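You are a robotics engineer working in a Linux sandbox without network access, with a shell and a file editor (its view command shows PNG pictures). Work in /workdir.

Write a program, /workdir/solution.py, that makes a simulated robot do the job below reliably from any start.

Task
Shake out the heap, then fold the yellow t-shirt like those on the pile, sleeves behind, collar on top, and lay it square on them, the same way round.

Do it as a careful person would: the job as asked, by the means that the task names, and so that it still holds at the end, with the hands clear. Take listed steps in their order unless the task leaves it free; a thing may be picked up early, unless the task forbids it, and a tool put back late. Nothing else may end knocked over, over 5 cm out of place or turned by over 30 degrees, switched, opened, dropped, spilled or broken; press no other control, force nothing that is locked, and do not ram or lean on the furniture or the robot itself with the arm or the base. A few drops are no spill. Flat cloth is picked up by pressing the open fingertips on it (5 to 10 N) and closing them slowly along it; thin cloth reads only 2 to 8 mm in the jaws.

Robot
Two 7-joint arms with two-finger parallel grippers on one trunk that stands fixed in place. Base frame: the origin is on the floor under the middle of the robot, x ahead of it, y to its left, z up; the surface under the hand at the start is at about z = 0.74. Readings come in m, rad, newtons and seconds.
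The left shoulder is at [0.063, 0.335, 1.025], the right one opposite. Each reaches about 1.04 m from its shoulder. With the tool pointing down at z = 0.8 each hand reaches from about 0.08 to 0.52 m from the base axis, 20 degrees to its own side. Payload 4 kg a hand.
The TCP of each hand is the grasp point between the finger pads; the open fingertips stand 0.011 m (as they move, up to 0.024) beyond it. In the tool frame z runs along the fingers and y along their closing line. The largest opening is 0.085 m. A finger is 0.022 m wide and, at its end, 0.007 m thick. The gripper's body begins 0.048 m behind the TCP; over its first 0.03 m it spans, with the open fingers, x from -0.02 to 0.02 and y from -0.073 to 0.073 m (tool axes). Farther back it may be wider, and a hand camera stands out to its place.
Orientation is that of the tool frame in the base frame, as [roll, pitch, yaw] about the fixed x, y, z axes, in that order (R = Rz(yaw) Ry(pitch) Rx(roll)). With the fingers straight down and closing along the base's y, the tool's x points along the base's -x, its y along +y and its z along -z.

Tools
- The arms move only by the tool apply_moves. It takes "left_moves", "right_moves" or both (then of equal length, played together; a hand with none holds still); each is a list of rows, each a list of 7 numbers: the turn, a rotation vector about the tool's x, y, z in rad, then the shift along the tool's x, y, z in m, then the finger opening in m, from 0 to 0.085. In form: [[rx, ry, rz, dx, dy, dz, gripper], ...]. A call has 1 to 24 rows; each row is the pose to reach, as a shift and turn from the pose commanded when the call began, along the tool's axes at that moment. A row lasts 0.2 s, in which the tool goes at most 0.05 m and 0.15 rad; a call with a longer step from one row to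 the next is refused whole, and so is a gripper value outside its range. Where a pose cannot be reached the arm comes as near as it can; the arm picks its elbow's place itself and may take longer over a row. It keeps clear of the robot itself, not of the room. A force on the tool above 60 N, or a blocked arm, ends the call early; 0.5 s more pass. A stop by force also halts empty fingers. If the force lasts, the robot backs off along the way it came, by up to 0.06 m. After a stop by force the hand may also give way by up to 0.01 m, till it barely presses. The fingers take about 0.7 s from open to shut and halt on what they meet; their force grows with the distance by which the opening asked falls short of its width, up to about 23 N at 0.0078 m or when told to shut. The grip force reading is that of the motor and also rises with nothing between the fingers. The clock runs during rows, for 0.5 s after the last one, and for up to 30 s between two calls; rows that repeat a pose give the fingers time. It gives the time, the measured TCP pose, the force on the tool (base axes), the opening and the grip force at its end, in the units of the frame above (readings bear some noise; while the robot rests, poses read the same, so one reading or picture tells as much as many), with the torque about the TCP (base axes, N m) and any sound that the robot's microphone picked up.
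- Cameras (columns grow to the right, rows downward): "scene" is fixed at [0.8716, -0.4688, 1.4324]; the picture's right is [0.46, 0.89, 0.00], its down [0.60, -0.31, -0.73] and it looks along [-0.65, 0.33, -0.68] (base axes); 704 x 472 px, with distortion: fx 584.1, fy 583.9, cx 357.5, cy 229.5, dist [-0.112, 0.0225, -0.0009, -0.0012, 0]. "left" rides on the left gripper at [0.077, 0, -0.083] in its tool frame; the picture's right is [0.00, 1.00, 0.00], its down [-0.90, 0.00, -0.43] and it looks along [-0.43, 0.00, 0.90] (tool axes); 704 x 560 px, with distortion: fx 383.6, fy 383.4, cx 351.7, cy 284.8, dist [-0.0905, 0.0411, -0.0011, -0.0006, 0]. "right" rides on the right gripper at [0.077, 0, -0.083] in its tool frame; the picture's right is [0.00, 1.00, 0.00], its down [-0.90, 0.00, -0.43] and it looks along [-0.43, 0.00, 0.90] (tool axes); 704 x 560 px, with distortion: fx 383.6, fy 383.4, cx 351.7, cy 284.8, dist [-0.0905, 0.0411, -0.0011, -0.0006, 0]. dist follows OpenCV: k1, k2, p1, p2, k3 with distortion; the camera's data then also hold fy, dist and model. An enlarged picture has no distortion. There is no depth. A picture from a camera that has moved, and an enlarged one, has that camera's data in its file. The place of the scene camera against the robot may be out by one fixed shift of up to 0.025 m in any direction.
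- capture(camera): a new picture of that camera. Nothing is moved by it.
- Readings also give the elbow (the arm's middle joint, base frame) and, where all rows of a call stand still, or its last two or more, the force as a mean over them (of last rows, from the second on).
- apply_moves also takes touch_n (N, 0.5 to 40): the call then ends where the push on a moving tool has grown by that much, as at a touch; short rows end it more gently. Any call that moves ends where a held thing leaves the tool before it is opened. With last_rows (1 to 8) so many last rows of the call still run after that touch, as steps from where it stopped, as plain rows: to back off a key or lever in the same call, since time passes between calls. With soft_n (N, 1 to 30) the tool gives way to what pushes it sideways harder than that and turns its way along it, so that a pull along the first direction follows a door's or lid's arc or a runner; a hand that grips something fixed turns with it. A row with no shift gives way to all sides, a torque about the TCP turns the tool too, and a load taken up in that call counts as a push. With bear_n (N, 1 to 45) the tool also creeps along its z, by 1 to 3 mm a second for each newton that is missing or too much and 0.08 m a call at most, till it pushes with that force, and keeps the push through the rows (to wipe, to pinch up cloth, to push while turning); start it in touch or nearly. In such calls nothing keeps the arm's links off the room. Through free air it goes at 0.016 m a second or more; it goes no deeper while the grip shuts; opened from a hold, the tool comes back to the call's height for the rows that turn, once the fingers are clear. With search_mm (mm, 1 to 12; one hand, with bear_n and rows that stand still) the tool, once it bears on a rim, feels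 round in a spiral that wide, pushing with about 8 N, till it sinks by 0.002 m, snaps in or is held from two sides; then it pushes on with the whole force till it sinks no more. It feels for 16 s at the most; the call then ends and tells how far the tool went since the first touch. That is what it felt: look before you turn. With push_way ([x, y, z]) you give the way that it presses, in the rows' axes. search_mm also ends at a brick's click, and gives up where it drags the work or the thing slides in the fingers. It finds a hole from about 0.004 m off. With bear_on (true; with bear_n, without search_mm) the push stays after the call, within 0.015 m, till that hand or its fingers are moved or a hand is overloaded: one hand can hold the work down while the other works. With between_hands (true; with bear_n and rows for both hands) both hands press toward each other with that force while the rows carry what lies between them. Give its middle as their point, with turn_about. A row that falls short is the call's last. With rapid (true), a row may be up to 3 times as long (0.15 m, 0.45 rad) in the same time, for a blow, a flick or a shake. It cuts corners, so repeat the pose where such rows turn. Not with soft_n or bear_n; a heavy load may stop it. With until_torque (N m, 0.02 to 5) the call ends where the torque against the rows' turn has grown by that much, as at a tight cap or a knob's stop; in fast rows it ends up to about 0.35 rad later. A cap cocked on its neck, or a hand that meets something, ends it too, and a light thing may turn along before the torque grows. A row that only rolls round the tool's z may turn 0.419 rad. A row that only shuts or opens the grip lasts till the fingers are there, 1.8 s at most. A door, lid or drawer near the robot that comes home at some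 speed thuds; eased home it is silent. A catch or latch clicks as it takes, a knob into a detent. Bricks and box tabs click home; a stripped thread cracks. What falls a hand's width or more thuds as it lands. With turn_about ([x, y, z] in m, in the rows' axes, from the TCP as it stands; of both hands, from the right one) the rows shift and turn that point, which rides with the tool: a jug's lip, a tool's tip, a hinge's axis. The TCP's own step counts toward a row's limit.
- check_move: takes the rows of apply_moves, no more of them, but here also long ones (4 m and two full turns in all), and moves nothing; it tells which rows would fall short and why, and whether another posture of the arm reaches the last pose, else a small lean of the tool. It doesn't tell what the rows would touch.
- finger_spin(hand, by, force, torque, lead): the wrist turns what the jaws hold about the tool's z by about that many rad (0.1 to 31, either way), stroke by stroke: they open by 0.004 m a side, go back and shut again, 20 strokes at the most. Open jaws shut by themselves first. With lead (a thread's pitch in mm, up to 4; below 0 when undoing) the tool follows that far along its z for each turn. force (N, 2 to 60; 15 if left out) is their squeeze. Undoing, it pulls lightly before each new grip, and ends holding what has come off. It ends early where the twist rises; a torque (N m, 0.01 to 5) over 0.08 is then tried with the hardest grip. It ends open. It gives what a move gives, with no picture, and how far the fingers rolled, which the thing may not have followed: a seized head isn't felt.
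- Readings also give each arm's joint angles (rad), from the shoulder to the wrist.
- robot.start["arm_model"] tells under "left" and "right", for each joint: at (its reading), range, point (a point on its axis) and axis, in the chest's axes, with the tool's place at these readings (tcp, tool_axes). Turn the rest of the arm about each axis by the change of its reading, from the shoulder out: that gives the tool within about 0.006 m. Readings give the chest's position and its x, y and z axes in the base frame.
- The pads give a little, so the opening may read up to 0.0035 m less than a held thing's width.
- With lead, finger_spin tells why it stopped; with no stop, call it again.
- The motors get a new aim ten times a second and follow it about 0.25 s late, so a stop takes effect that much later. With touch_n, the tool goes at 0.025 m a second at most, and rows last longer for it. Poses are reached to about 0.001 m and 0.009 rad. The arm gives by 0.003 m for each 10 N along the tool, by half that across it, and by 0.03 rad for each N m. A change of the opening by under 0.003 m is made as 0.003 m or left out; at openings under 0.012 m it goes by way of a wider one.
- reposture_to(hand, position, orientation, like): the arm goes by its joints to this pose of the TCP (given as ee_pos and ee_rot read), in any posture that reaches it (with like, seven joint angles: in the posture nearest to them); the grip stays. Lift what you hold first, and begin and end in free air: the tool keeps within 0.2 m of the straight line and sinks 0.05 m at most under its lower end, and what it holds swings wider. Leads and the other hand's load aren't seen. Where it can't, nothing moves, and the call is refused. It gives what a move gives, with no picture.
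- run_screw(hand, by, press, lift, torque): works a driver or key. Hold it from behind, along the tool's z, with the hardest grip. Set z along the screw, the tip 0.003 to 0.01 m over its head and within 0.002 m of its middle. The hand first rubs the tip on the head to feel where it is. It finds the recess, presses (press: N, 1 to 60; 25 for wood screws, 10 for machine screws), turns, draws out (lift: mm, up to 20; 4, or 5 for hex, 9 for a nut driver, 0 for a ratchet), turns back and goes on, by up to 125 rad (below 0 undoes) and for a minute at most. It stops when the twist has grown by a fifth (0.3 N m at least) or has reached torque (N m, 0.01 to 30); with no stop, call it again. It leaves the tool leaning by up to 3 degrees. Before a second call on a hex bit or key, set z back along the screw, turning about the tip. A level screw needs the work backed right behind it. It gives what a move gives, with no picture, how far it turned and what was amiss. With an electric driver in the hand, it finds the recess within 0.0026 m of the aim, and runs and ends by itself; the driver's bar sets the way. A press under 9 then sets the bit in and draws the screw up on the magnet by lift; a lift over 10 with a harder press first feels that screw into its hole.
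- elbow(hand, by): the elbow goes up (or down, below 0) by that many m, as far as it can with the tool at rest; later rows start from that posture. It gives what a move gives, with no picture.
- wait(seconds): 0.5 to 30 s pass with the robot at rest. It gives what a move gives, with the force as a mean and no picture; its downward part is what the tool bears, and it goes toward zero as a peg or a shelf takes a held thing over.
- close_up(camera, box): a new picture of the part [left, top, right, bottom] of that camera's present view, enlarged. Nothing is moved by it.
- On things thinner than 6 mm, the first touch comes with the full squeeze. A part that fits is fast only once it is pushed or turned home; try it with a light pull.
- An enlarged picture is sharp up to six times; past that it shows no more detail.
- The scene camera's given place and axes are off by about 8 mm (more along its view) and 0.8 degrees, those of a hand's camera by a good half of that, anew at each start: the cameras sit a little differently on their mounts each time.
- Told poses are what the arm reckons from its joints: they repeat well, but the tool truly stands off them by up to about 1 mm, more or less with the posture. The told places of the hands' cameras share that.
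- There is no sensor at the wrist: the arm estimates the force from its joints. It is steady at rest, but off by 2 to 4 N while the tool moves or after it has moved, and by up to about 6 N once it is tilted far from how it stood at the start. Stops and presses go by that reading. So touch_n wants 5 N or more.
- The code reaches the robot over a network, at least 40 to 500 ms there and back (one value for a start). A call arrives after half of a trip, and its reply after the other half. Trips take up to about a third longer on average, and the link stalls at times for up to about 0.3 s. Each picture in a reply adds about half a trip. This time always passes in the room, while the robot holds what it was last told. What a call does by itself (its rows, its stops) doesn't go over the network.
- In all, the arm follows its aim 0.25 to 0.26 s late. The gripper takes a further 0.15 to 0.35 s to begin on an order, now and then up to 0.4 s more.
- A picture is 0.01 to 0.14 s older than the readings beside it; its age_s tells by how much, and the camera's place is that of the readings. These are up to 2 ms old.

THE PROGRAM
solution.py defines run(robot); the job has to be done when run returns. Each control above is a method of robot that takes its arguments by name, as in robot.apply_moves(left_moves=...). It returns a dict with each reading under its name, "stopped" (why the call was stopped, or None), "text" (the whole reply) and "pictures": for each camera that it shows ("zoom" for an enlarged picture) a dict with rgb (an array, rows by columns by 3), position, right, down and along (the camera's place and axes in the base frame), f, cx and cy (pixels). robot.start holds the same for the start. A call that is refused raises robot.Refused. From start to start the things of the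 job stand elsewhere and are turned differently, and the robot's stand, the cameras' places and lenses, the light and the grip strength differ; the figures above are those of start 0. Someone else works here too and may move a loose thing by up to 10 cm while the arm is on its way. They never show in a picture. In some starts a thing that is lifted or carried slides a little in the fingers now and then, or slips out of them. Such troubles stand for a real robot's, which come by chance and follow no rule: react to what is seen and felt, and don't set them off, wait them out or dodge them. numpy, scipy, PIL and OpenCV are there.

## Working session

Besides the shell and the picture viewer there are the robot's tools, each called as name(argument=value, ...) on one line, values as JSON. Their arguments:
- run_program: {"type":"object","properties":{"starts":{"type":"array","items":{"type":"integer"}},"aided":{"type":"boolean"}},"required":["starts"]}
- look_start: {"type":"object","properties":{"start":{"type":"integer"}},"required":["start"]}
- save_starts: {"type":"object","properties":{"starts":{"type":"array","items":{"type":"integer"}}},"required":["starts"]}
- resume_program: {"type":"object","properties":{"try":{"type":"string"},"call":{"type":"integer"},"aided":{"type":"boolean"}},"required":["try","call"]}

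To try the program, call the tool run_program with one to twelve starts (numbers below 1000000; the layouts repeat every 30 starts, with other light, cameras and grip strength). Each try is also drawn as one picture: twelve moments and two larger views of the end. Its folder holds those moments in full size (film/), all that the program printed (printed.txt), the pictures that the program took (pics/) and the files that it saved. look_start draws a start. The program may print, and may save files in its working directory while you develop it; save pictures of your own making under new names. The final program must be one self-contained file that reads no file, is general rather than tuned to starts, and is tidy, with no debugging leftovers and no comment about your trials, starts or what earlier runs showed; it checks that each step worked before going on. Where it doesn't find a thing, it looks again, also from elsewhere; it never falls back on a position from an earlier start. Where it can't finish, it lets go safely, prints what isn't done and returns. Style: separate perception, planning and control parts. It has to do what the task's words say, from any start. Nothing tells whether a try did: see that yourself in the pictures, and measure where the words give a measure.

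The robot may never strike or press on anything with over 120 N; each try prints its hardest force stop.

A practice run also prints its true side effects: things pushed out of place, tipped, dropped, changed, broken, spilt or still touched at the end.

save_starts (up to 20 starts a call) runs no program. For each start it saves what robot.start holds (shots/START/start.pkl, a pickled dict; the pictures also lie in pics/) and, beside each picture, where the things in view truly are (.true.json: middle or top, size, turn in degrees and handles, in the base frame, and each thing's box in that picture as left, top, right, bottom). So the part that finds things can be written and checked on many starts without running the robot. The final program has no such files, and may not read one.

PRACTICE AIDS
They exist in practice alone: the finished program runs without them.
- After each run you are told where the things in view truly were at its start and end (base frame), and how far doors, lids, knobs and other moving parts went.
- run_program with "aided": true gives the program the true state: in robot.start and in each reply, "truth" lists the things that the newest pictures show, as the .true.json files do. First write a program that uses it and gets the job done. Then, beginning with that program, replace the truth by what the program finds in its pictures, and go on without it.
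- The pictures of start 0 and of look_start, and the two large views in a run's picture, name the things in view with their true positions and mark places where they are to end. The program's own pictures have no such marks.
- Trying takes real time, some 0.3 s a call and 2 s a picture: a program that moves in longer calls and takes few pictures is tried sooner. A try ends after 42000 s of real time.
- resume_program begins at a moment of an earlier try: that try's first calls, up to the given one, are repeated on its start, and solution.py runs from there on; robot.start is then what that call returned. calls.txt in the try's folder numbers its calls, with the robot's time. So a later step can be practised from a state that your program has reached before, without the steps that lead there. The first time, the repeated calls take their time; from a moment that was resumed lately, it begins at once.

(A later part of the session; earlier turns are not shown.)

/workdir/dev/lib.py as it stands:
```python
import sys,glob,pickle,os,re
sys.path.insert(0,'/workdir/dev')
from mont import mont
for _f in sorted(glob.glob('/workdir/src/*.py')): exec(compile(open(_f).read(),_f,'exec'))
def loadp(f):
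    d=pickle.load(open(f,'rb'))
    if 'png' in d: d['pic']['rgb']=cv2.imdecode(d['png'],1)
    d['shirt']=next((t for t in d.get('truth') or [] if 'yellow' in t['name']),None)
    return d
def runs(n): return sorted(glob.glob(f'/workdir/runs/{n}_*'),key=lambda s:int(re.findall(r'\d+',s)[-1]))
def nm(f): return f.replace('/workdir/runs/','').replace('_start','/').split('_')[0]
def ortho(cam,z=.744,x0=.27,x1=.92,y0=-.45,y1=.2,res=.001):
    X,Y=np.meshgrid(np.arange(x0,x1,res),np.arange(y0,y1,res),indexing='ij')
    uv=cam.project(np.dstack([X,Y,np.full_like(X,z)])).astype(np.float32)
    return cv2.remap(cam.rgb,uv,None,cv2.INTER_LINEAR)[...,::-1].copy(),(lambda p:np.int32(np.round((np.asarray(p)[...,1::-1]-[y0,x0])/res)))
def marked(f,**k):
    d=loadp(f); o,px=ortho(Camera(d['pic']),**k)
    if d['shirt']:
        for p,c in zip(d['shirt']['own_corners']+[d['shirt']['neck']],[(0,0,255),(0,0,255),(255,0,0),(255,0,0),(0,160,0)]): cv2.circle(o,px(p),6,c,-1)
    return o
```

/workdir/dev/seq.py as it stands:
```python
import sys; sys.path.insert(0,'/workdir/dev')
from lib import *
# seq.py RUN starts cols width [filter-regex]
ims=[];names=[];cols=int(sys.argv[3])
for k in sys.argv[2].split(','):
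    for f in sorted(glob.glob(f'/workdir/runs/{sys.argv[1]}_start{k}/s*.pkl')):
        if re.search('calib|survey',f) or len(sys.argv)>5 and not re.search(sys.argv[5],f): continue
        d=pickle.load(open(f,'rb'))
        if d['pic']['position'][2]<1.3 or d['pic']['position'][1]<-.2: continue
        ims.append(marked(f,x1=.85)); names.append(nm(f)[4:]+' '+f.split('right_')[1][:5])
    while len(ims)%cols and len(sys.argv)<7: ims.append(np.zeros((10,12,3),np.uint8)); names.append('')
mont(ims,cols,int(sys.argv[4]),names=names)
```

run_program(starts=[0,2,6,7,8,9,10,11,12,13,14,17], aided=true)

```text
start 0: the program ran to its end; ended at 494 s after 169 calls; force stops 0; side effects: none; picture: runs/018_start0/film.png
truly, at the start (base frame, m): yellow t-shirt middle [0.49, -0.274, 0.768], its own corners (two of the hem, then the upper outer ends) [[0.552, -0.294, 0.742], [0.526, -0.206, 0.742], [0.497, -0.178, 0.741], [0.532, -0.358, 0.741]], the middle of its top edge [0.391, -0.25, 0.742], 20% lying open; folded blue t-shirt middle [0.473, -0.551, 0.771], turned -68.0 degrees; folded red t-shirt middle [0.483, -0.553, 0.75], turned -70.0 degrees
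truly, at the end (base frame, m): yellow t-shirt middle [0.467, -0.555, 0.797], its own corners (two of the hem, then the upper outer ends) [[0.533, -0.507, 0.797], [0.562, -0.579, 0.793], [0.509, -0.565, 0.789], [0.499, -0.554, 0.799]], the middle of its top edge [0.567, -0.513, 0.783], 26% lying open; folded blue t-shirt middle [0.473, -0.551, 0.771], turned -68.0 degrees; folded red t-shirt middle [0.483, -0.553, 0.75], turned -70.0 degrees
The shirt lies folded on the pile.

start 2: the program ran to its end; ended at 556 s after 180 calls; force stops 0; side effects: none; picture: runs/018_start2/film.png
truly, at the start (base frame, m): yellow t-shirt middle [0.485, -0.261, 0.768], its own corners (two of the hem, then the upper outer ends) [[0.51, -0.2, 0.742], [0.42, -0.219, 0.742], [0.39, -0.246, 0.741], [0.572, -0.226, 0.741]], the middle of its top edge [0.453, -0.357, 0.742], 20% lying open; folded blue t-shirt middle [0.528, -0.525, 0.771], turned -96.0 degrees; folded red t-shirt middle [0.535, -0.536, 0.75], turned -98.0 degrees
truly, at the end (base frame, m): yellow t-shirt middle [0.525, -0.529, 0.796], its own corners (two of the hem, then the upper outer ends) [[0.607, -0.52, 0.786], [0.58, -0.591, 0.785], [0.592, -0.544, 0.782], [0.597, -0.565, 0.796]], the middle of its top edge [0.642, -0.543, 0.783], 29% lying open; folded blue t-shirt middle [0.528, -0.525, 0.771], turned -96.0 degrees; folded red t-shirt middle [0.535, -0.536, 0.75], turned -98.0 degrees
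The shirt lies folded on the pile.

start 6: the program ran to its end; ended at 444 s after 147 calls; force stops 0; side effects: none; picture: runs/018_start6/film.png
truly, at the start (base frame, m): yellow t-shirt middle [0.473, -0.278, 0.768], its own corners (two of the hem, then the upper outer ends) [[0.437, -0.333, 0.742], [0.529, -0.331, 0.742], [0.564, -0.311, 0.741], [0.382, -0.296, 0.741]], the middle of its top edge [0.523, -0.19, 0.742], 20% lying open; folded blue t-shirt middle [0.461, -0.559, 0.771], turned -76.0 degrees; folded red t-shirt middle [0.471, -0.556, 0.75], turned -78.0 degrees
truly, at the end (base frame, m): yellow t-shirt middle [0.454, -0.562, 0.796], its own corners (two of the hem, then the upper outer ends) [[0.531, -0.535, 0.785], [0.546, -0.585, 0.798], [0.506, -0.577, 0.788], [0.512, -0.573, 0.802]], the middle of its top edge [0.552, -0.54, 0.783], 26% lying open; folded blue t-shirt middle [0.46, -0.559, 0.771], turned -76.0 degrees; folded red t-shirt middle [0.471, -0.556, 0.75], turned -78.0 degrees
The shirt lies folded on the pile.

start 7: the program ran to its end; ended at 611 s after 196 calls; force stops 0; side effects: none; picture: runs/018_start7/film.png
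truly, at the start (base frame, m): yellow t-shirt middle [0.469, -0.283, 0.767], its own corners (two of the hem, then the upper outer ends) [[0.466, -0.293, 0.741], [0.506, -0.251, 0.741], [0.535, -0.222, 0.742], [0.405, -0.348, 0.741]], the middle of its top edge [0.574, -0.263, 0.743], 24% lying open; folded blue t-shirt middle [0.498, -0.611, 0.771], turned -62.0 degrees; folded red t-shirt middle [0.507, -0.615, 0.75], turned -63.0 degrees
truly, at the end (base frame, m): yellow t-shirt middle [0.492, -0.621, 0.796], its own corners (two of the hem, then the upper outer ends) [[0.559, -0.56, 0.783], [0.603, -0.636, 0.784], [0.499, -0.603, 0.787], [0.57, -0.612, 0.798]], the middle of its top edge [0.601, -0.591, 0.783], 26% lying open; folded blue t-shirt middle [0.498, -0.611, 0.771], turned -62.0 degrees; folded red t-shirt middle [0.507, -0.615, 0.75], turned -63.0 degrees
The shirt lies folded on the pile.

start 8: the program ran to its end; ended at 448 s after 149 calls; force stops 0; side effects: none; picture: runs/018_start8/film.png
truly, at the start (base frame, m): yellow t-shirt middle [0.47, -0.273, 0.768], its own corners (two of the hem, then the upper outer ends) [[0.41, -0.3, 0.742], [0.488, -0.348, 0.742], [0.529, -0.349, 0.741], [0.383, -0.239, 0.741]], the middle of its top edge [0.56, -0.225, 0.742], 21% lying open; folded blue t-shirt middle [0.534, -0.605, 0.771], turned -99.0 degrees; folded red t-shirt middle [0.541, -0.618, 0.75], turned -100.0 degrees
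truly, at the end (base frame, m): yellow t-shirt middle [0.528, -0.603, 0.8], its own corners (two of the hem, then the upper outer ends) [[0.585, -0.602, 0.793], [0.596, -0.656, 0.788], [0.55, -0.613, 0.802], [0.59, -0.588, 0.801]], the middle of its top edge [0.621, -0.608, 0.783], 25% lying open; folded blue t-shirt middle [0.534, -0.605, 0.771], turned -99.0 degrees; folded red t-shirt middle [0.541, -0.618, 0.75], turned -100.0 degrees
The shirt lies folded on the pile.

start 9: the program ran to its end; ended at 550 s after 186 calls; force stops 0; side effects: none; picture: runs/018_start9/film.png
truly, at the start (base frame, m): yellow t-shirt middle [0.494, -0.261, 0.767], its own corners (two of the hem, then the upper outer ends) [[0.5, -0.252, 0.741], [0.449, -0.281, 0.741], [0.413, -0.299, 0.742], [0.575, -0.218, 0.741]], the middle of its top edge [0.388, -0.248, 0.743], 24% lying open; folded blue t-shirt middle [0.533, -0.588, 0.771], turned -113.0 degrees; folded red t-shirt middle [0.537, -0.592, 0.75], turned -115.0 degrees
truly, at the end (base frame, m): yellow t-shirt middle [0.567, -0.079, 0.757], its own corners (two of the hem, then the upper outer ends) [[0.658, -0.101, 0.751], [0.655, -0.079, 0.768], [0.401, 0.03, 0.762], [0.692, -0.212, 0.741]], the middle of its top edge [0.457, -0.14, 0.746], 44% lying open
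Setback: a fold did not come out straight.
Setback: the shirt has been handled too often.
Not done: the shirt has been handled too often.

start 10: the program ran to its end; ended at 678 s after 196 calls; force stops 0; side effects: none; picture: runs/018_start10/film.png
truly, at the start (base frame, m): yellow t-shirt middle [0.477, -0.287, 0.767], its own corners (two of the hem, then the upper outer ends) [[0.48, -0.297, 0.741], [0.493, -0.24, 0.741], [0.503, -0.201, 0.742], [0.455, -0.376, 0.741]], the middle of its top edge [0.558, -0.216, 0.743], 24% lying open; folded blue t-shirt middle [0.453, -0.568, 0.771], turned -76.0 degrees; folded red t-shirt middle [0.464, -0.565, 0.75], turned -78.0 degrees
truly, at the end (base frame, m): yellow t-shirt middle [0.446, -0.57, 0.796], its own corners (two of the hem, then the upper outer ends) [[0.517, -0.524, 0.787], [0.53, -0.603, 0.783], [0.488, -0.547, 0.786], [0.502, -0.59, 0.8]], the middle of its top edge [0.562, -0.532, 0.785], 28% lying open; folded blue t-shirt middle [0.453, -0.568, 0.771], turned -76.0 degrees; folded red t-shirt middle [0.464, -0.565, 0.75], turned -78.0 degrees
The shirt lies folded on the pile.

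start 11: the program ran to its end; ended at 582 s after 190 calls; force stops 0; side effects: none; picture: runs/018_start11/film.png
truly, at the start (base frame, m): yellow t-shirt middle [0.48, -0.259, 0.768], its own corners (two of the hem, then the upper outer ends) [[0.471, -0.194, 0.742], [0.403, -0.256, 0.742], [0.39, -0.294, 0.741], [0.537, -0.186, 0.741]], the middle of its top edge [0.5, -0.359, 0.742], 20% lying open; folded blue t-shirt middle [0.473, -0.607, 0.771], turned -70.0 degrees; folded red t-shirt middle [0.483, -0.608, 0.75], turned -71.0 degrees
truly, at the end (base frame, m): yellow t-shirt middle [0.607, -0.119, 0.754], its own corners (two of the hem, then the upper outer ends) [[0.392, 0.017, 0.755], [0.606, -0.078, 0.761], [0.696, -0.219, 0.741], [0.723, -0.059, 0.756]], the middle of its top edge [0.744, -0.152, 0.758], 45% lying open
Setback: the shirt does not lie flat and face down.
Setback: the shirt has been handled too often.
Not done: the shirt has been handled too often.

start 12: the program ran to its end; ended at 610 s after 191 calls; force stops 0; side effects: none; picture: runs/018_start12/film.png
truly, at the start (base frame, m): yellow t-shirt middle [0.496, -0.264, 0.767], its own corners (two of the hem, then the upper outer ends) [[0.503, -0.256, 0.741], [0.448, -0.275, 0.741], [0.409, -0.287, 0.742], [0.583, -0.236, 0.741]], the middle of its top edge [0.393, -0.232, 0.743], 24% lying open; folded blue t-shirt middle [0.502, -0.545, 0.771], turned -99.0 degrees; folded red t-shirt middle [0.508, -0.558, 0.75], turned -100.0 degrees
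truly, at the end (base frame, m): yellow t-shirt middle [0.572, 0.002, 0.756], its own corners (two of the hem, then the upper outer ends) [[0.578, 0.096, 0.753], [0.614, 0.086, 0.748], [0.6, -0.026, 0.753], [0.577, 0.033, 0.764]], the middle of its top edge [0.576, 0.118, 0.742], 25% lying open
Setback: the shirt is not shaken out.
Setback: the shirt has been handled too often.
Not done: the shirt has been handled too often.

start 13: the program ran to its end; ended at 599 s after 182 calls; force stops 0; side effects: none; picture: runs/018_start13/film.png
truly, at the start (base frame, m): yellow t-shirt middle [0.463, -0.274, 0.767], its own corners (two of the hem, then the upper outer ends) [[0.455, -0.281, 0.741], [0.513, -0.27, 0.741], [0.552, -0.264, 0.742], [0.373, -0.289, 0.741]], the middle of its top edge [0.56, -0.32, 0.743], 24% lying open; folded blue t-shirt middle [0.536, -0.548, 0.771], turned -95.0 degrees; folded red t-shirt middle [0.543, -0.559, 0.75], turned -97.0 degrees
truly, at the end (base frame, m): yellow t-shirt middle [0.528, -0.544, 0.797], its own corners (two of the hem, then the upper outer ends) [[0.621, -0.528, 0.791], [0.618, -0.608, 0.794], [0.555, -0.529, 0.786], [0.583, -0.544, 0.813]], the middle of its top edge [0.636, -0.555, 0.785], 26% lying open; folded blue t-shirt middle [0.536, -0.548, 0.771], turned -95.0 degrees
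The shirt lies folded on the pile.

start 14: the program ran to its end; ended at 544 s after 189 calls; force stops 0; side effects: none; picture: runs/018_start14/film.png
truly, at the start (base frame, m): yellow t-shirt middle [0.49, -0.275, 0.768], its own corners (two of the hem, then the upper outer ends) [[0.55, -0.299, 0.742], [0.53, -0.21, 0.742], [0.503, -0.18, 0.741], [0.525, -0.361, 0.741]], the middle of its top edge [0.393, -0.244, 0.742], 20% lying open; folded blue t-shirt middle [0.479, -0.601, 0.771], turned -76.0 degrees; folded red t-shirt middle [0.489, -0.598, 0.75], turned -77.0 degrees
truly, at the end (base frame, m): yellow t-shirt middle [0.496, -0.144, 0.747], its own corners (two of the hem, then the upper outer ends) [[0.703, -0.004, 0.747], [0.677, -0.308, 0.753], [0.409, -0.353, 0.747], [0.386, 0.079, 0.746]], the middle of its top edge [0.478, -0.135, 0.742], 71% lying open
Setback: the shirt does not lie flat and face down.
Setback: the shirt has been handled too often.
Not done: the shirt has been handled too often.

start 17: the program ran to its end; ended at 559 s after 184 calls; force stops 0; side effects: none; picture: runs/018_start17/film.png
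truly, at the start (base frame, m): yellow t-shirt middle [0.49, -0.265, 0.768], its own corners (two of the hem, then the upper outer ends) [[0.544, -0.229, 0.742], [0.459, -0.194, 0.742], [0.419, -0.2, 0.741], [0.581, -0.285, 0.741]], the middle of its top edge [0.409, -0.327, 0.742], 20% lying open; folded blue t-shirt middle [0.488, -0.612, 0.771], turned -113.0 degrees; folded red t-shirt middle [0.492, -0.616, 0.75], turned -115.0 degrees
truly, at the end (base frame, m): yellow t-shirt middle [0.466, -0.608, 0.8], its own corners (two of the hem, then the upper outer ends) [[0.535, -0.611, 0.79], [0.525, -0.686, 0.79], [0.52, -0.606, 0.788], [0.502, -0.638, 0.796]], the middle of its top edge [0.56, -0.662, 0.783], 26% lying open; folded blue t-shirt middle [0.488, -0.612, 0.771], turned -113.0 degrees; folded red t-shirt middle [0.492, -0.616, 0.75], turned -115.0 degrees
Setback: the shirt is not shaken out.
The shirt lies folded on the pile.
```

```bash
cd /workdir; python3 dev/fin.py 018 6 320; for r in runs/018_*; do echo $r $(grep -o "real=[0-9]*" $r/log.txt | tail -1) $(grep "^carry" $r/log.txt | sed 's/.*\]\]//'); done
```

```text
018/0  447.5214 [0.1647, 0.2274] 0.905 True FINAL [[0.0082, 0.0074], [0.0062, 0.0115]] [0.1914, 0.2335] 0.0
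018/2  448.785 [0.1747, 0.226] 0.9252 True FINAL [[0.0278, 0.0153], [0.0107, 0.003]] [0.2173, 0.2353] 0.0
018/6  445.2442 [0.1673, 0.223] 0.8952 True FINAL [[0.0091, 0.0044], [0.0089, 0.0084]] [0.1936, 0.2257] 0.0
018/7  447.3503 [0.1697, 0.225] 0.8864 True FINAL [[0.0185, 0.0022], [-0.0007, 0.0135]] [0.1938, 0.2292] 0.0
018/8  89.3074 [0.1701, 0.2233] 0.9381 True FINAL [[0.0041, 0.0005], [0.006, 0.0084]] [0.19, 0.2271] 0.0
018/10  448.9425 [0.1793, 0.2227] 0.9321 True FINAL [[0.0162, 0.0098], [0.0143, 0.0069]] [0.2085, 0.2328] 0.0
018/13  447.0244 [0.1807, 0.2191] 0.891 True FINAL [[0.0033, 0.001], [0.0135, 0.007]] [0.1942, 0.2234] 0.0
018/17  445.7162 [0.1712, 0.2241] 0.9338 True FINAL [[0.0231, -0.0101], [0.0, 0.0186]] [0.2022, 0.2265] 0.0
runs/018_start0 real=3943 0.1986 0.1886 0.0 0.9333
runs/018_start10 real=5147 0.192 0.1824 0.0 0.9464
runs/018_start11 real=4331
runs/018_start12 real=4455 0.1997 0.1897 0.0 1.0033
runs/018_start13 real=4206 0.1899 0.1804 0.0 1.005
runs/018_start14 real=4335
runs/018_start17 real=4152 0.1955 0.1586 -0.0064 1.0758
runs/018_start2 real=4167 0.1962 0.1864 0.0 0.9897
runs/018_start6 real=3220 0.1923 0.1827 0.0 0.9441
runs/018_start7 real=4483 0.1963 0.1865 0.0 0.9751
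runs/018_start8 real=3533 0.1939 0.1685 0.0 1.0661
runs/018_start9 real=4277
```

View /workdir/pics/m.png

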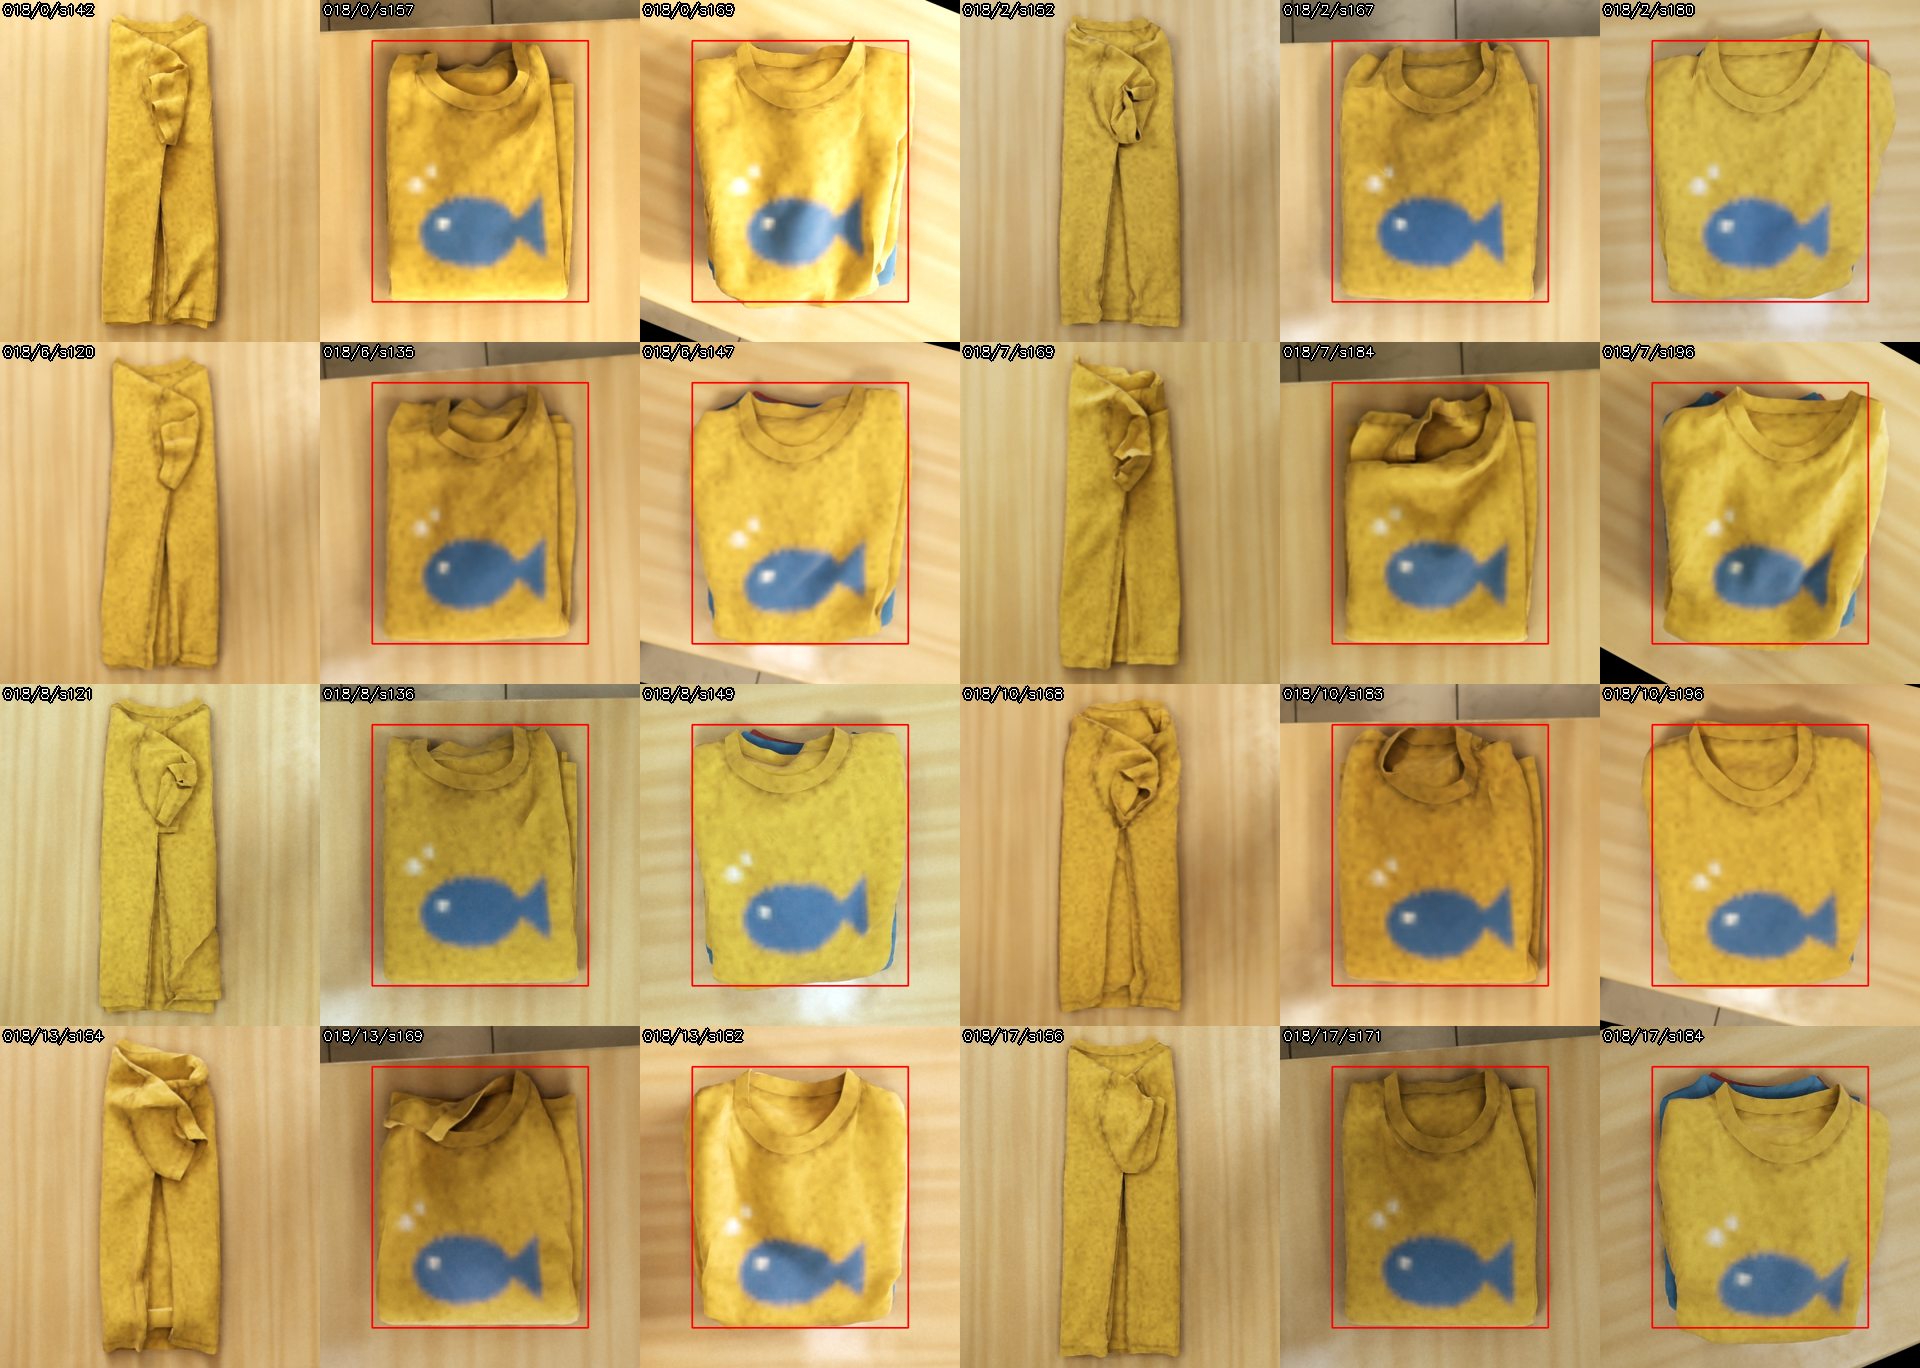

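```bash
cd /workdir && python3 dev/seq.py 018 0,2,6,7,8,9,10,11,12,13,14,17 14 142; for k in 9 11 12 14 17; do echo == $k; grep -v "^plans\|^edges\|^pile\|^VAR\|^mount" runs/018_start$k/log.txt | grep -v "^#" | cut -c1-60 | tr '\n' ';'; echo; done; grep -H "left the tool\|SHORT\|blocked" runs/018*/log.txt | cut -c10-200 | head -40
```

```text
== 9
table 0.7399 [0.2915, 0.149] 0.7775 [0.53, -0.5867] [0.179, ;hem 0.0264 0.085;hem 0.0137 0.1245;hem 0.0137 0.1245;frame [0.5638, 0.0997] 269.0973 1.0495;frame [0.5638, 0.0997] 269.0973 1.0495;frame [0.5564, 0.1019] 269.6039 0.9572;frame [0.5508, 0.1048] -89.6659 3.4189;SETBACK a fold did not come out straight;SETBACK the shirt has been handled too often;
== 11
table 0.7397 [0.2945, 0.1475] 0.7769 [0.4718, -0.6046] [0.17;hem 0.0286 0.0989;hem 0.0123 0.1387;hem 0.0123 0.1387;frame [0.5415, 0.0738] 266.6977 3.485;hem 0.0105 0.1386;hem 0.0097 0.1317;hem 0.005 0.1355;hem 0.0052 0.136;SETBACK the shirt does not lie flat and face down;SETBACK the shirt has been handled too often;
== 12
table 0.7404 [0.29, 0.1505] 0.7782 [0.5005, -0.5467] [0.1815;hem 0.0221 0.0639;SETBACK the shirt is not shaken out;hem 0.0313 0.0975;hem 0.0091 0.1442;hem 0.0091 0.1442;frame [0.5732, 0.0974] 266.7196 0.6346;frame [0.5732, 0.0974] 266.7196 0.6346;frame [0.5689, 0.0969] 267.172 0.4886;frame [0.5761, 0.099] 265.8918 0.5456;frame [0.5844, 0.1018] 265.4025 0.4531;bundle [0.5721, 0.0161] 445.937 [0.1868, 0.2316] 0.8943 True;carry [[0.0641, -0.0884], [-0.0577, -0.0794]] 0.1997 0.1897 ;SETBACK the shirt has been handled too often;
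== 14
table 0.7402 [0.2915, 0.149] 0.7777 [0.4775, -0.6004] [0.179;hem 0.018 0.1005;hem 0.018 0.1005;frame [0.5272, 0.1127] -81.1697 5.5097;hem 0.0176 0.1076;frame [0.5613, 0.1131] -89.8189 4.0081;hem 0.0224 0.1147;SETBACK the shirt does not lie flat and face down;hem 0.0085 0.1047;hem 0.0085 0.1047;frame [0.5431, 0.0775] 269.5096 3.3941;hem 0.0101 0.1055;SETBACK the shirt has been handled too often;
== 17
table 0.7398 [0.29, 0.1505] 0.7787 [0.4871, -0.6134] [0.1811;hem 0.0263 0.0641;SETBACK the shirt is not shaken out;hem 0.0283 0.1033;hem 0.0091 0.1415;hem 0.0091 0.1415;frame [0.5681, 0.0981] 267.2197 0.7011;frame [0.5681, 0.0981] 267.2197 0.7011;frame [0.5642, 0.0997] 267.9647 0.7408;frame [0.5702, 0.1033] 267.8633 0.5802;bundle [0.5658, 0.0145] 445.7162 [0.1712, 0.2241] 0.9338 Tru;carry [[0.0588, -0.0838], [-0.0589, -0.083]] 0.1955 0.1586 -;FINAL [[0.0231, -0.0101], [0.0, 0.0186]] [0.2022, 0.2265] 0.;
start0/log.txt:#25 apply_moves feel t=53.7 real=52 rows=18 r[0.6, 0.039, 0.764] F1.5 w0.0 sw2 SHORT 0.041 [0.597, 1.094, 0.003, 0.955, -0.007, 1.091, -0.6] stopped in row 10 (right hand): the
start0/log.txt:#29 apply_moves feel t=64.2 real=64 rows=18 r[0.473, -0.55, 0.801] F6.9 w0.0 sw1 SHORT 0.027 [-0.494, 0.684, 0.002, 1.758, -0.007, 0.698, 0.504] stopped in row 14 (right hand):
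start10/log.txt:#25 apply_moves feel t=64.7 real=62 rows=18 r[0.598, 0.037, 0.764] F0.8 w0.0 sw3 SHORT 0.040 [0.588, 1.091, -0.021, 0.965, 0.023, 1.089, -0.609] stopped in row 10 (right hand)
start10/log.txt:#29 apply_moves feel t=76.9 real=76 rows=18 r[0.453, -0.568, 0.8] F4.7 w0.0 sw1 SHORT 0.027 [-0.539, 0.67, 0.009, 1.792, -0.005, 0.679, 0.553] stopped in row 14 (right hand): 
start10/log.txt:#72 apply_moves follow t=212.4 real=1597 rows=14 r[0.782, -0.13, 0.78] F18.4 w0.0 sw5 SHORT 0.017 [0.211, 1.29, -0.028, 0.464, -0.101, 1.274, 0.805] 
start10/log.txt:#73 apply_moves follow t=213.8 real=1655 rows=1 r[0.783, -0.13, 0.778] F34.3 w0.0 sw6 SHORT 0.016 [0.213, 1.302, -0.026, 0.442, -0.099, 1.288, 0.801] 
start10/log.txt:#74 apply_moves release t=223.2 real=1979 rows=7 r[0.774, -0.137, 0.836] F0.0 w0.0283 sw7 SHORT 0.032 [0.204, 1.241, -0.033, 0.393, -0.093, 1.421, 0.799] 
start11/log.txt:#25 apply_moves feel t=51.2 real=52 rows=18 r[0.601, 0.036, 0.764] F1.2 w0.0 sw2 SHORT 0.040 [0.592, 1.098, 0.0, 0.948, 0.002, 1.1, -0.588] stopped in row 10 (right hand): the
start11/log.txt:#29 apply_moves feel t=61.4 real=63 rows=18 r[0.472, -0.605, 0.801] F3.2 w0.0 sw1 SHORT 0.027 [-0.586, 0.728, 0.003, 1.658, 0.005, 0.757, 0.579] stopped in row 14 (right hand)
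start11/log.txt:#70 apply_moves pinch t=175.8 real=1326 rows=6 r[0.725, -0.115, 0.772] F8.7 w0.0064 sw8 SHORT 0.009 [0.278, 1.342, -0.047, 0.36, -0.012, 1.511, 1.073] 
start12/log.txt:#25 apply_moves feel t=56.0 real=56 rows=18 r[0.553, 0.049, 0.764] F1.1 w0.0 sw2 SHORT 0.040 [0.649, 1.019, -0.007, 1.129, 0.005, 0.993, -0.656] stopped in row 10 (right hand)
start12/log.txt:#29 apply_moves feel t=66.7 real=68 rows=18 r[0.501, -0.546, 0.802] F3.1 w0.0 sw1 SHORT 0.028 [-0.459, 0.719, 0.0, 1.672, -0.002, 0.752, 0.461] stopped in row 13 (right hand):
start13/log.txt:#25 apply_moves feel t=63.3 real=59 rows=18 r[0.597, 0.039, 0.764] F2.3 w0.0 sw2 SHORT 0.040 [0.602, 1.091, 0.002, 0.962, -0.002, 1.091, -0.602] stopped in row 10 (right hand)
start13/log.txt:#29 apply_moves feel t=74.8 real=71 rows=18 r[0.535, -0.549, 0.802] F2.7 w0.0 sw2 SHORT 0.028 [-0.435, 0.777, -0.002, 1.543, 0.007, 0.829, 0.428] stopped in row 13 (right hand
start14/log.txt:#25 apply_moves feel t=52.2 real=52 rows=18 r[0.598, 0.038, 0.764] F1.1 w0.0 sw3 SHORT 0.040 [0.588, 1.094, -0.014, 0.953, 0.007, 1.098, -0.599] stopped in row 11 (right hand)
start14/log.txt:#29 apply_moves feel t=62.6 real=64 rows=18 r[0.478, -0.601, 0.802] F3.1 w0.0 sw2 SHORT 0.028 [-0.586, 0.731, -0.012, 1.648, 0.009, 0.763, 0.572] stopped in row 14 (right hand
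start14/log.txt:#113 apply_moves shake t=319.6 real=2493 rows=5 l[0.677, -0.375, 1.2] F-2.1 w0.0035 sw21 SHORT 0.012 [0.782, 0.963, -0.325, 0.459, 0.387, 0.569, -0.944] r[0.405, -0.389, 1.204
start17/log.txt:#25 apply_moves feel t=54.5 real=53 rows=18 r[0.597, 0.039, 0.764] F0.6 w0.0 sw3 SHORT 0.040 [0.595, 1.093, -0.016, 0.96, 0.017, 1.091, -0.609] stopped in row 11 (right hand):
start17/log.txt:#29 apply_moves feel t=65.2 real=66 rows=18 r[0.488, -0.612, 0.803] F2.6 w0.0 sw2 SHORT 0.029 [-0.595, 0.754, -0.016, 1.588, 0.017, 0.799, 0.572] stopped in row 13 (right hand
start17/log.txt:#126 apply_moves shake t=377.8 real=2785 rows=5 l[0.679, -0.373, 1.196] F-6.0 w0.0031 sw16 SHORT 0.008 [0.77, 0.96, -0.225, 0.466, 0.105, 0.557, -0.888] r[0.404, -0.387, 1.203
start17/log.txt:#178 apply_moves follow t=538.3 real=3996 rows=2 l[0.568, -0.564, 1.014] F-4.8 w0.0044 sw-20 SHORT 0.007 [1.075, 1.403, 0.435, 0.396, 0.654, -0.297, -0.73] r[0.528, -0.699, 1.
start2/log.txt:#25 apply_moves feel t=58.9 real=58 rows=18 r[0.548, 0.048, 0.764] F0.2 w0.0 sw2 SHORT 0.040 [0.654, 1.011, -0.003, 1.152, 0.003, 0.981, -0.658] stopped in row 11 (right hand):
start2/log.txt:#29 apply_moves feel t=69.8 real=69 rows=18 r[0.527, -0.524, 0.801] F3.0 w0.0 sw1 SHORT 0.027 [-0.393, 0.747, 0.003, 1.614, 0.002, 0.785, 0.394] stopped in row 14 (right hand):
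start6/log.txt:#25 apply_moves feel t=55.3 real=55 rows=18 r[0.598, 0.038, 0.764] F1.4 w0.0 sw2 SHORT 0.040 [0.595, 1.093, 0.0, 0.96, -0.003, 1.091, -0.592] stopped in row 11 (right hand): th
start6/log.txt:#29 apply_moves feel t=65.8 real=66 rows=18 r[0.46, -0.558, 0.802] F4.0 w0.0 sw1 SHORT 0.028 [-0.518, 0.67, 0.003, 1.785, -0.003, 0.688, 0.531] stopped in row 13 (right hand): 
start6/log.txt:#37 apply_moves pinch t=82.3 real=214 rows=6 r[0.531, -0.195, 0.771] F12.9 w0.0057 sw-1 SHORT 0.008 [0.33, 0.815, 0.045, 1.599, 0.012, 0.813, -1.309] 
start7/log.txt:#25 apply_moves feel t=55.8 real=54 rows=18 r[0.589, 0.039, 0.764] F4.1 w0.0 sw3 SHORT 0.040 [0.599, 1.075, -0.019, 1.0, 0.019, 1.066, -0.62] stopped in row 11 (right hand): th
start7/log.txt:#29 apply_moves feel t=66.5 real=65 rows=18 r[0.497, -0.609, 0.802] F1.7 w0.0 sw2 SHORT 0.028 [-0.581, 0.764, -0.017, 1.569, 0.021, 0.808, 0.557] stopped in row 13 (right hand)
start8/log.txt:#25 apply_moves feel t=54.6 real=54 rows=18 r[0.523, 0.049, 0.763] F1.5 w0.0 sw2 SHORT 0.039 [0.681, 0.97, -0.003, 1.25, 0.002, 0.922, -0.688] stopped in row 11 (right hand): t
start8/log.txt:#29 apply_moves feel t=65.6 real=66 rows=18 r[0.534, -0.605, 0.801] F4.9 w0.0 sw1 SHORT 0.027 [-0.527, 0.819, 0.002, 1.449, -0.002, 0.874, 0.527] stopped in row 14 (right hand)
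start8/log.txt:#37 apply_moves pinch t=85.6 real=216 rows=6 r[0.561, -0.234, 0.771] F15.6 w0.0096 sw1 SHORT 0.008 [0.18, 0.859, 0.0, 1.492, -0.014, 0.892, 1.482] 
start9/log.txt:#25 apply_moves feel t=55.2 real=55 rows=18 r[0.525, 0.048, 0.764] F1.4 w0.0 sw2 SHORT 0.040 [0.674, 0.976, -0.01, 1.232, 0.009, 0.937, -0.682] stopped in row 10 (right hand): 
start9/log.txt:#29 apply_moves feel t=66.2 real=67 rows=18 r[0.531, -0.588, 0.802] F4.2 w0.0 sw1 SHORT 0.028 [-0.501, 0.794, 0.0, 1.501, 0.005, 0.841, 0.492] stopped in row 14 (right hand): t
```

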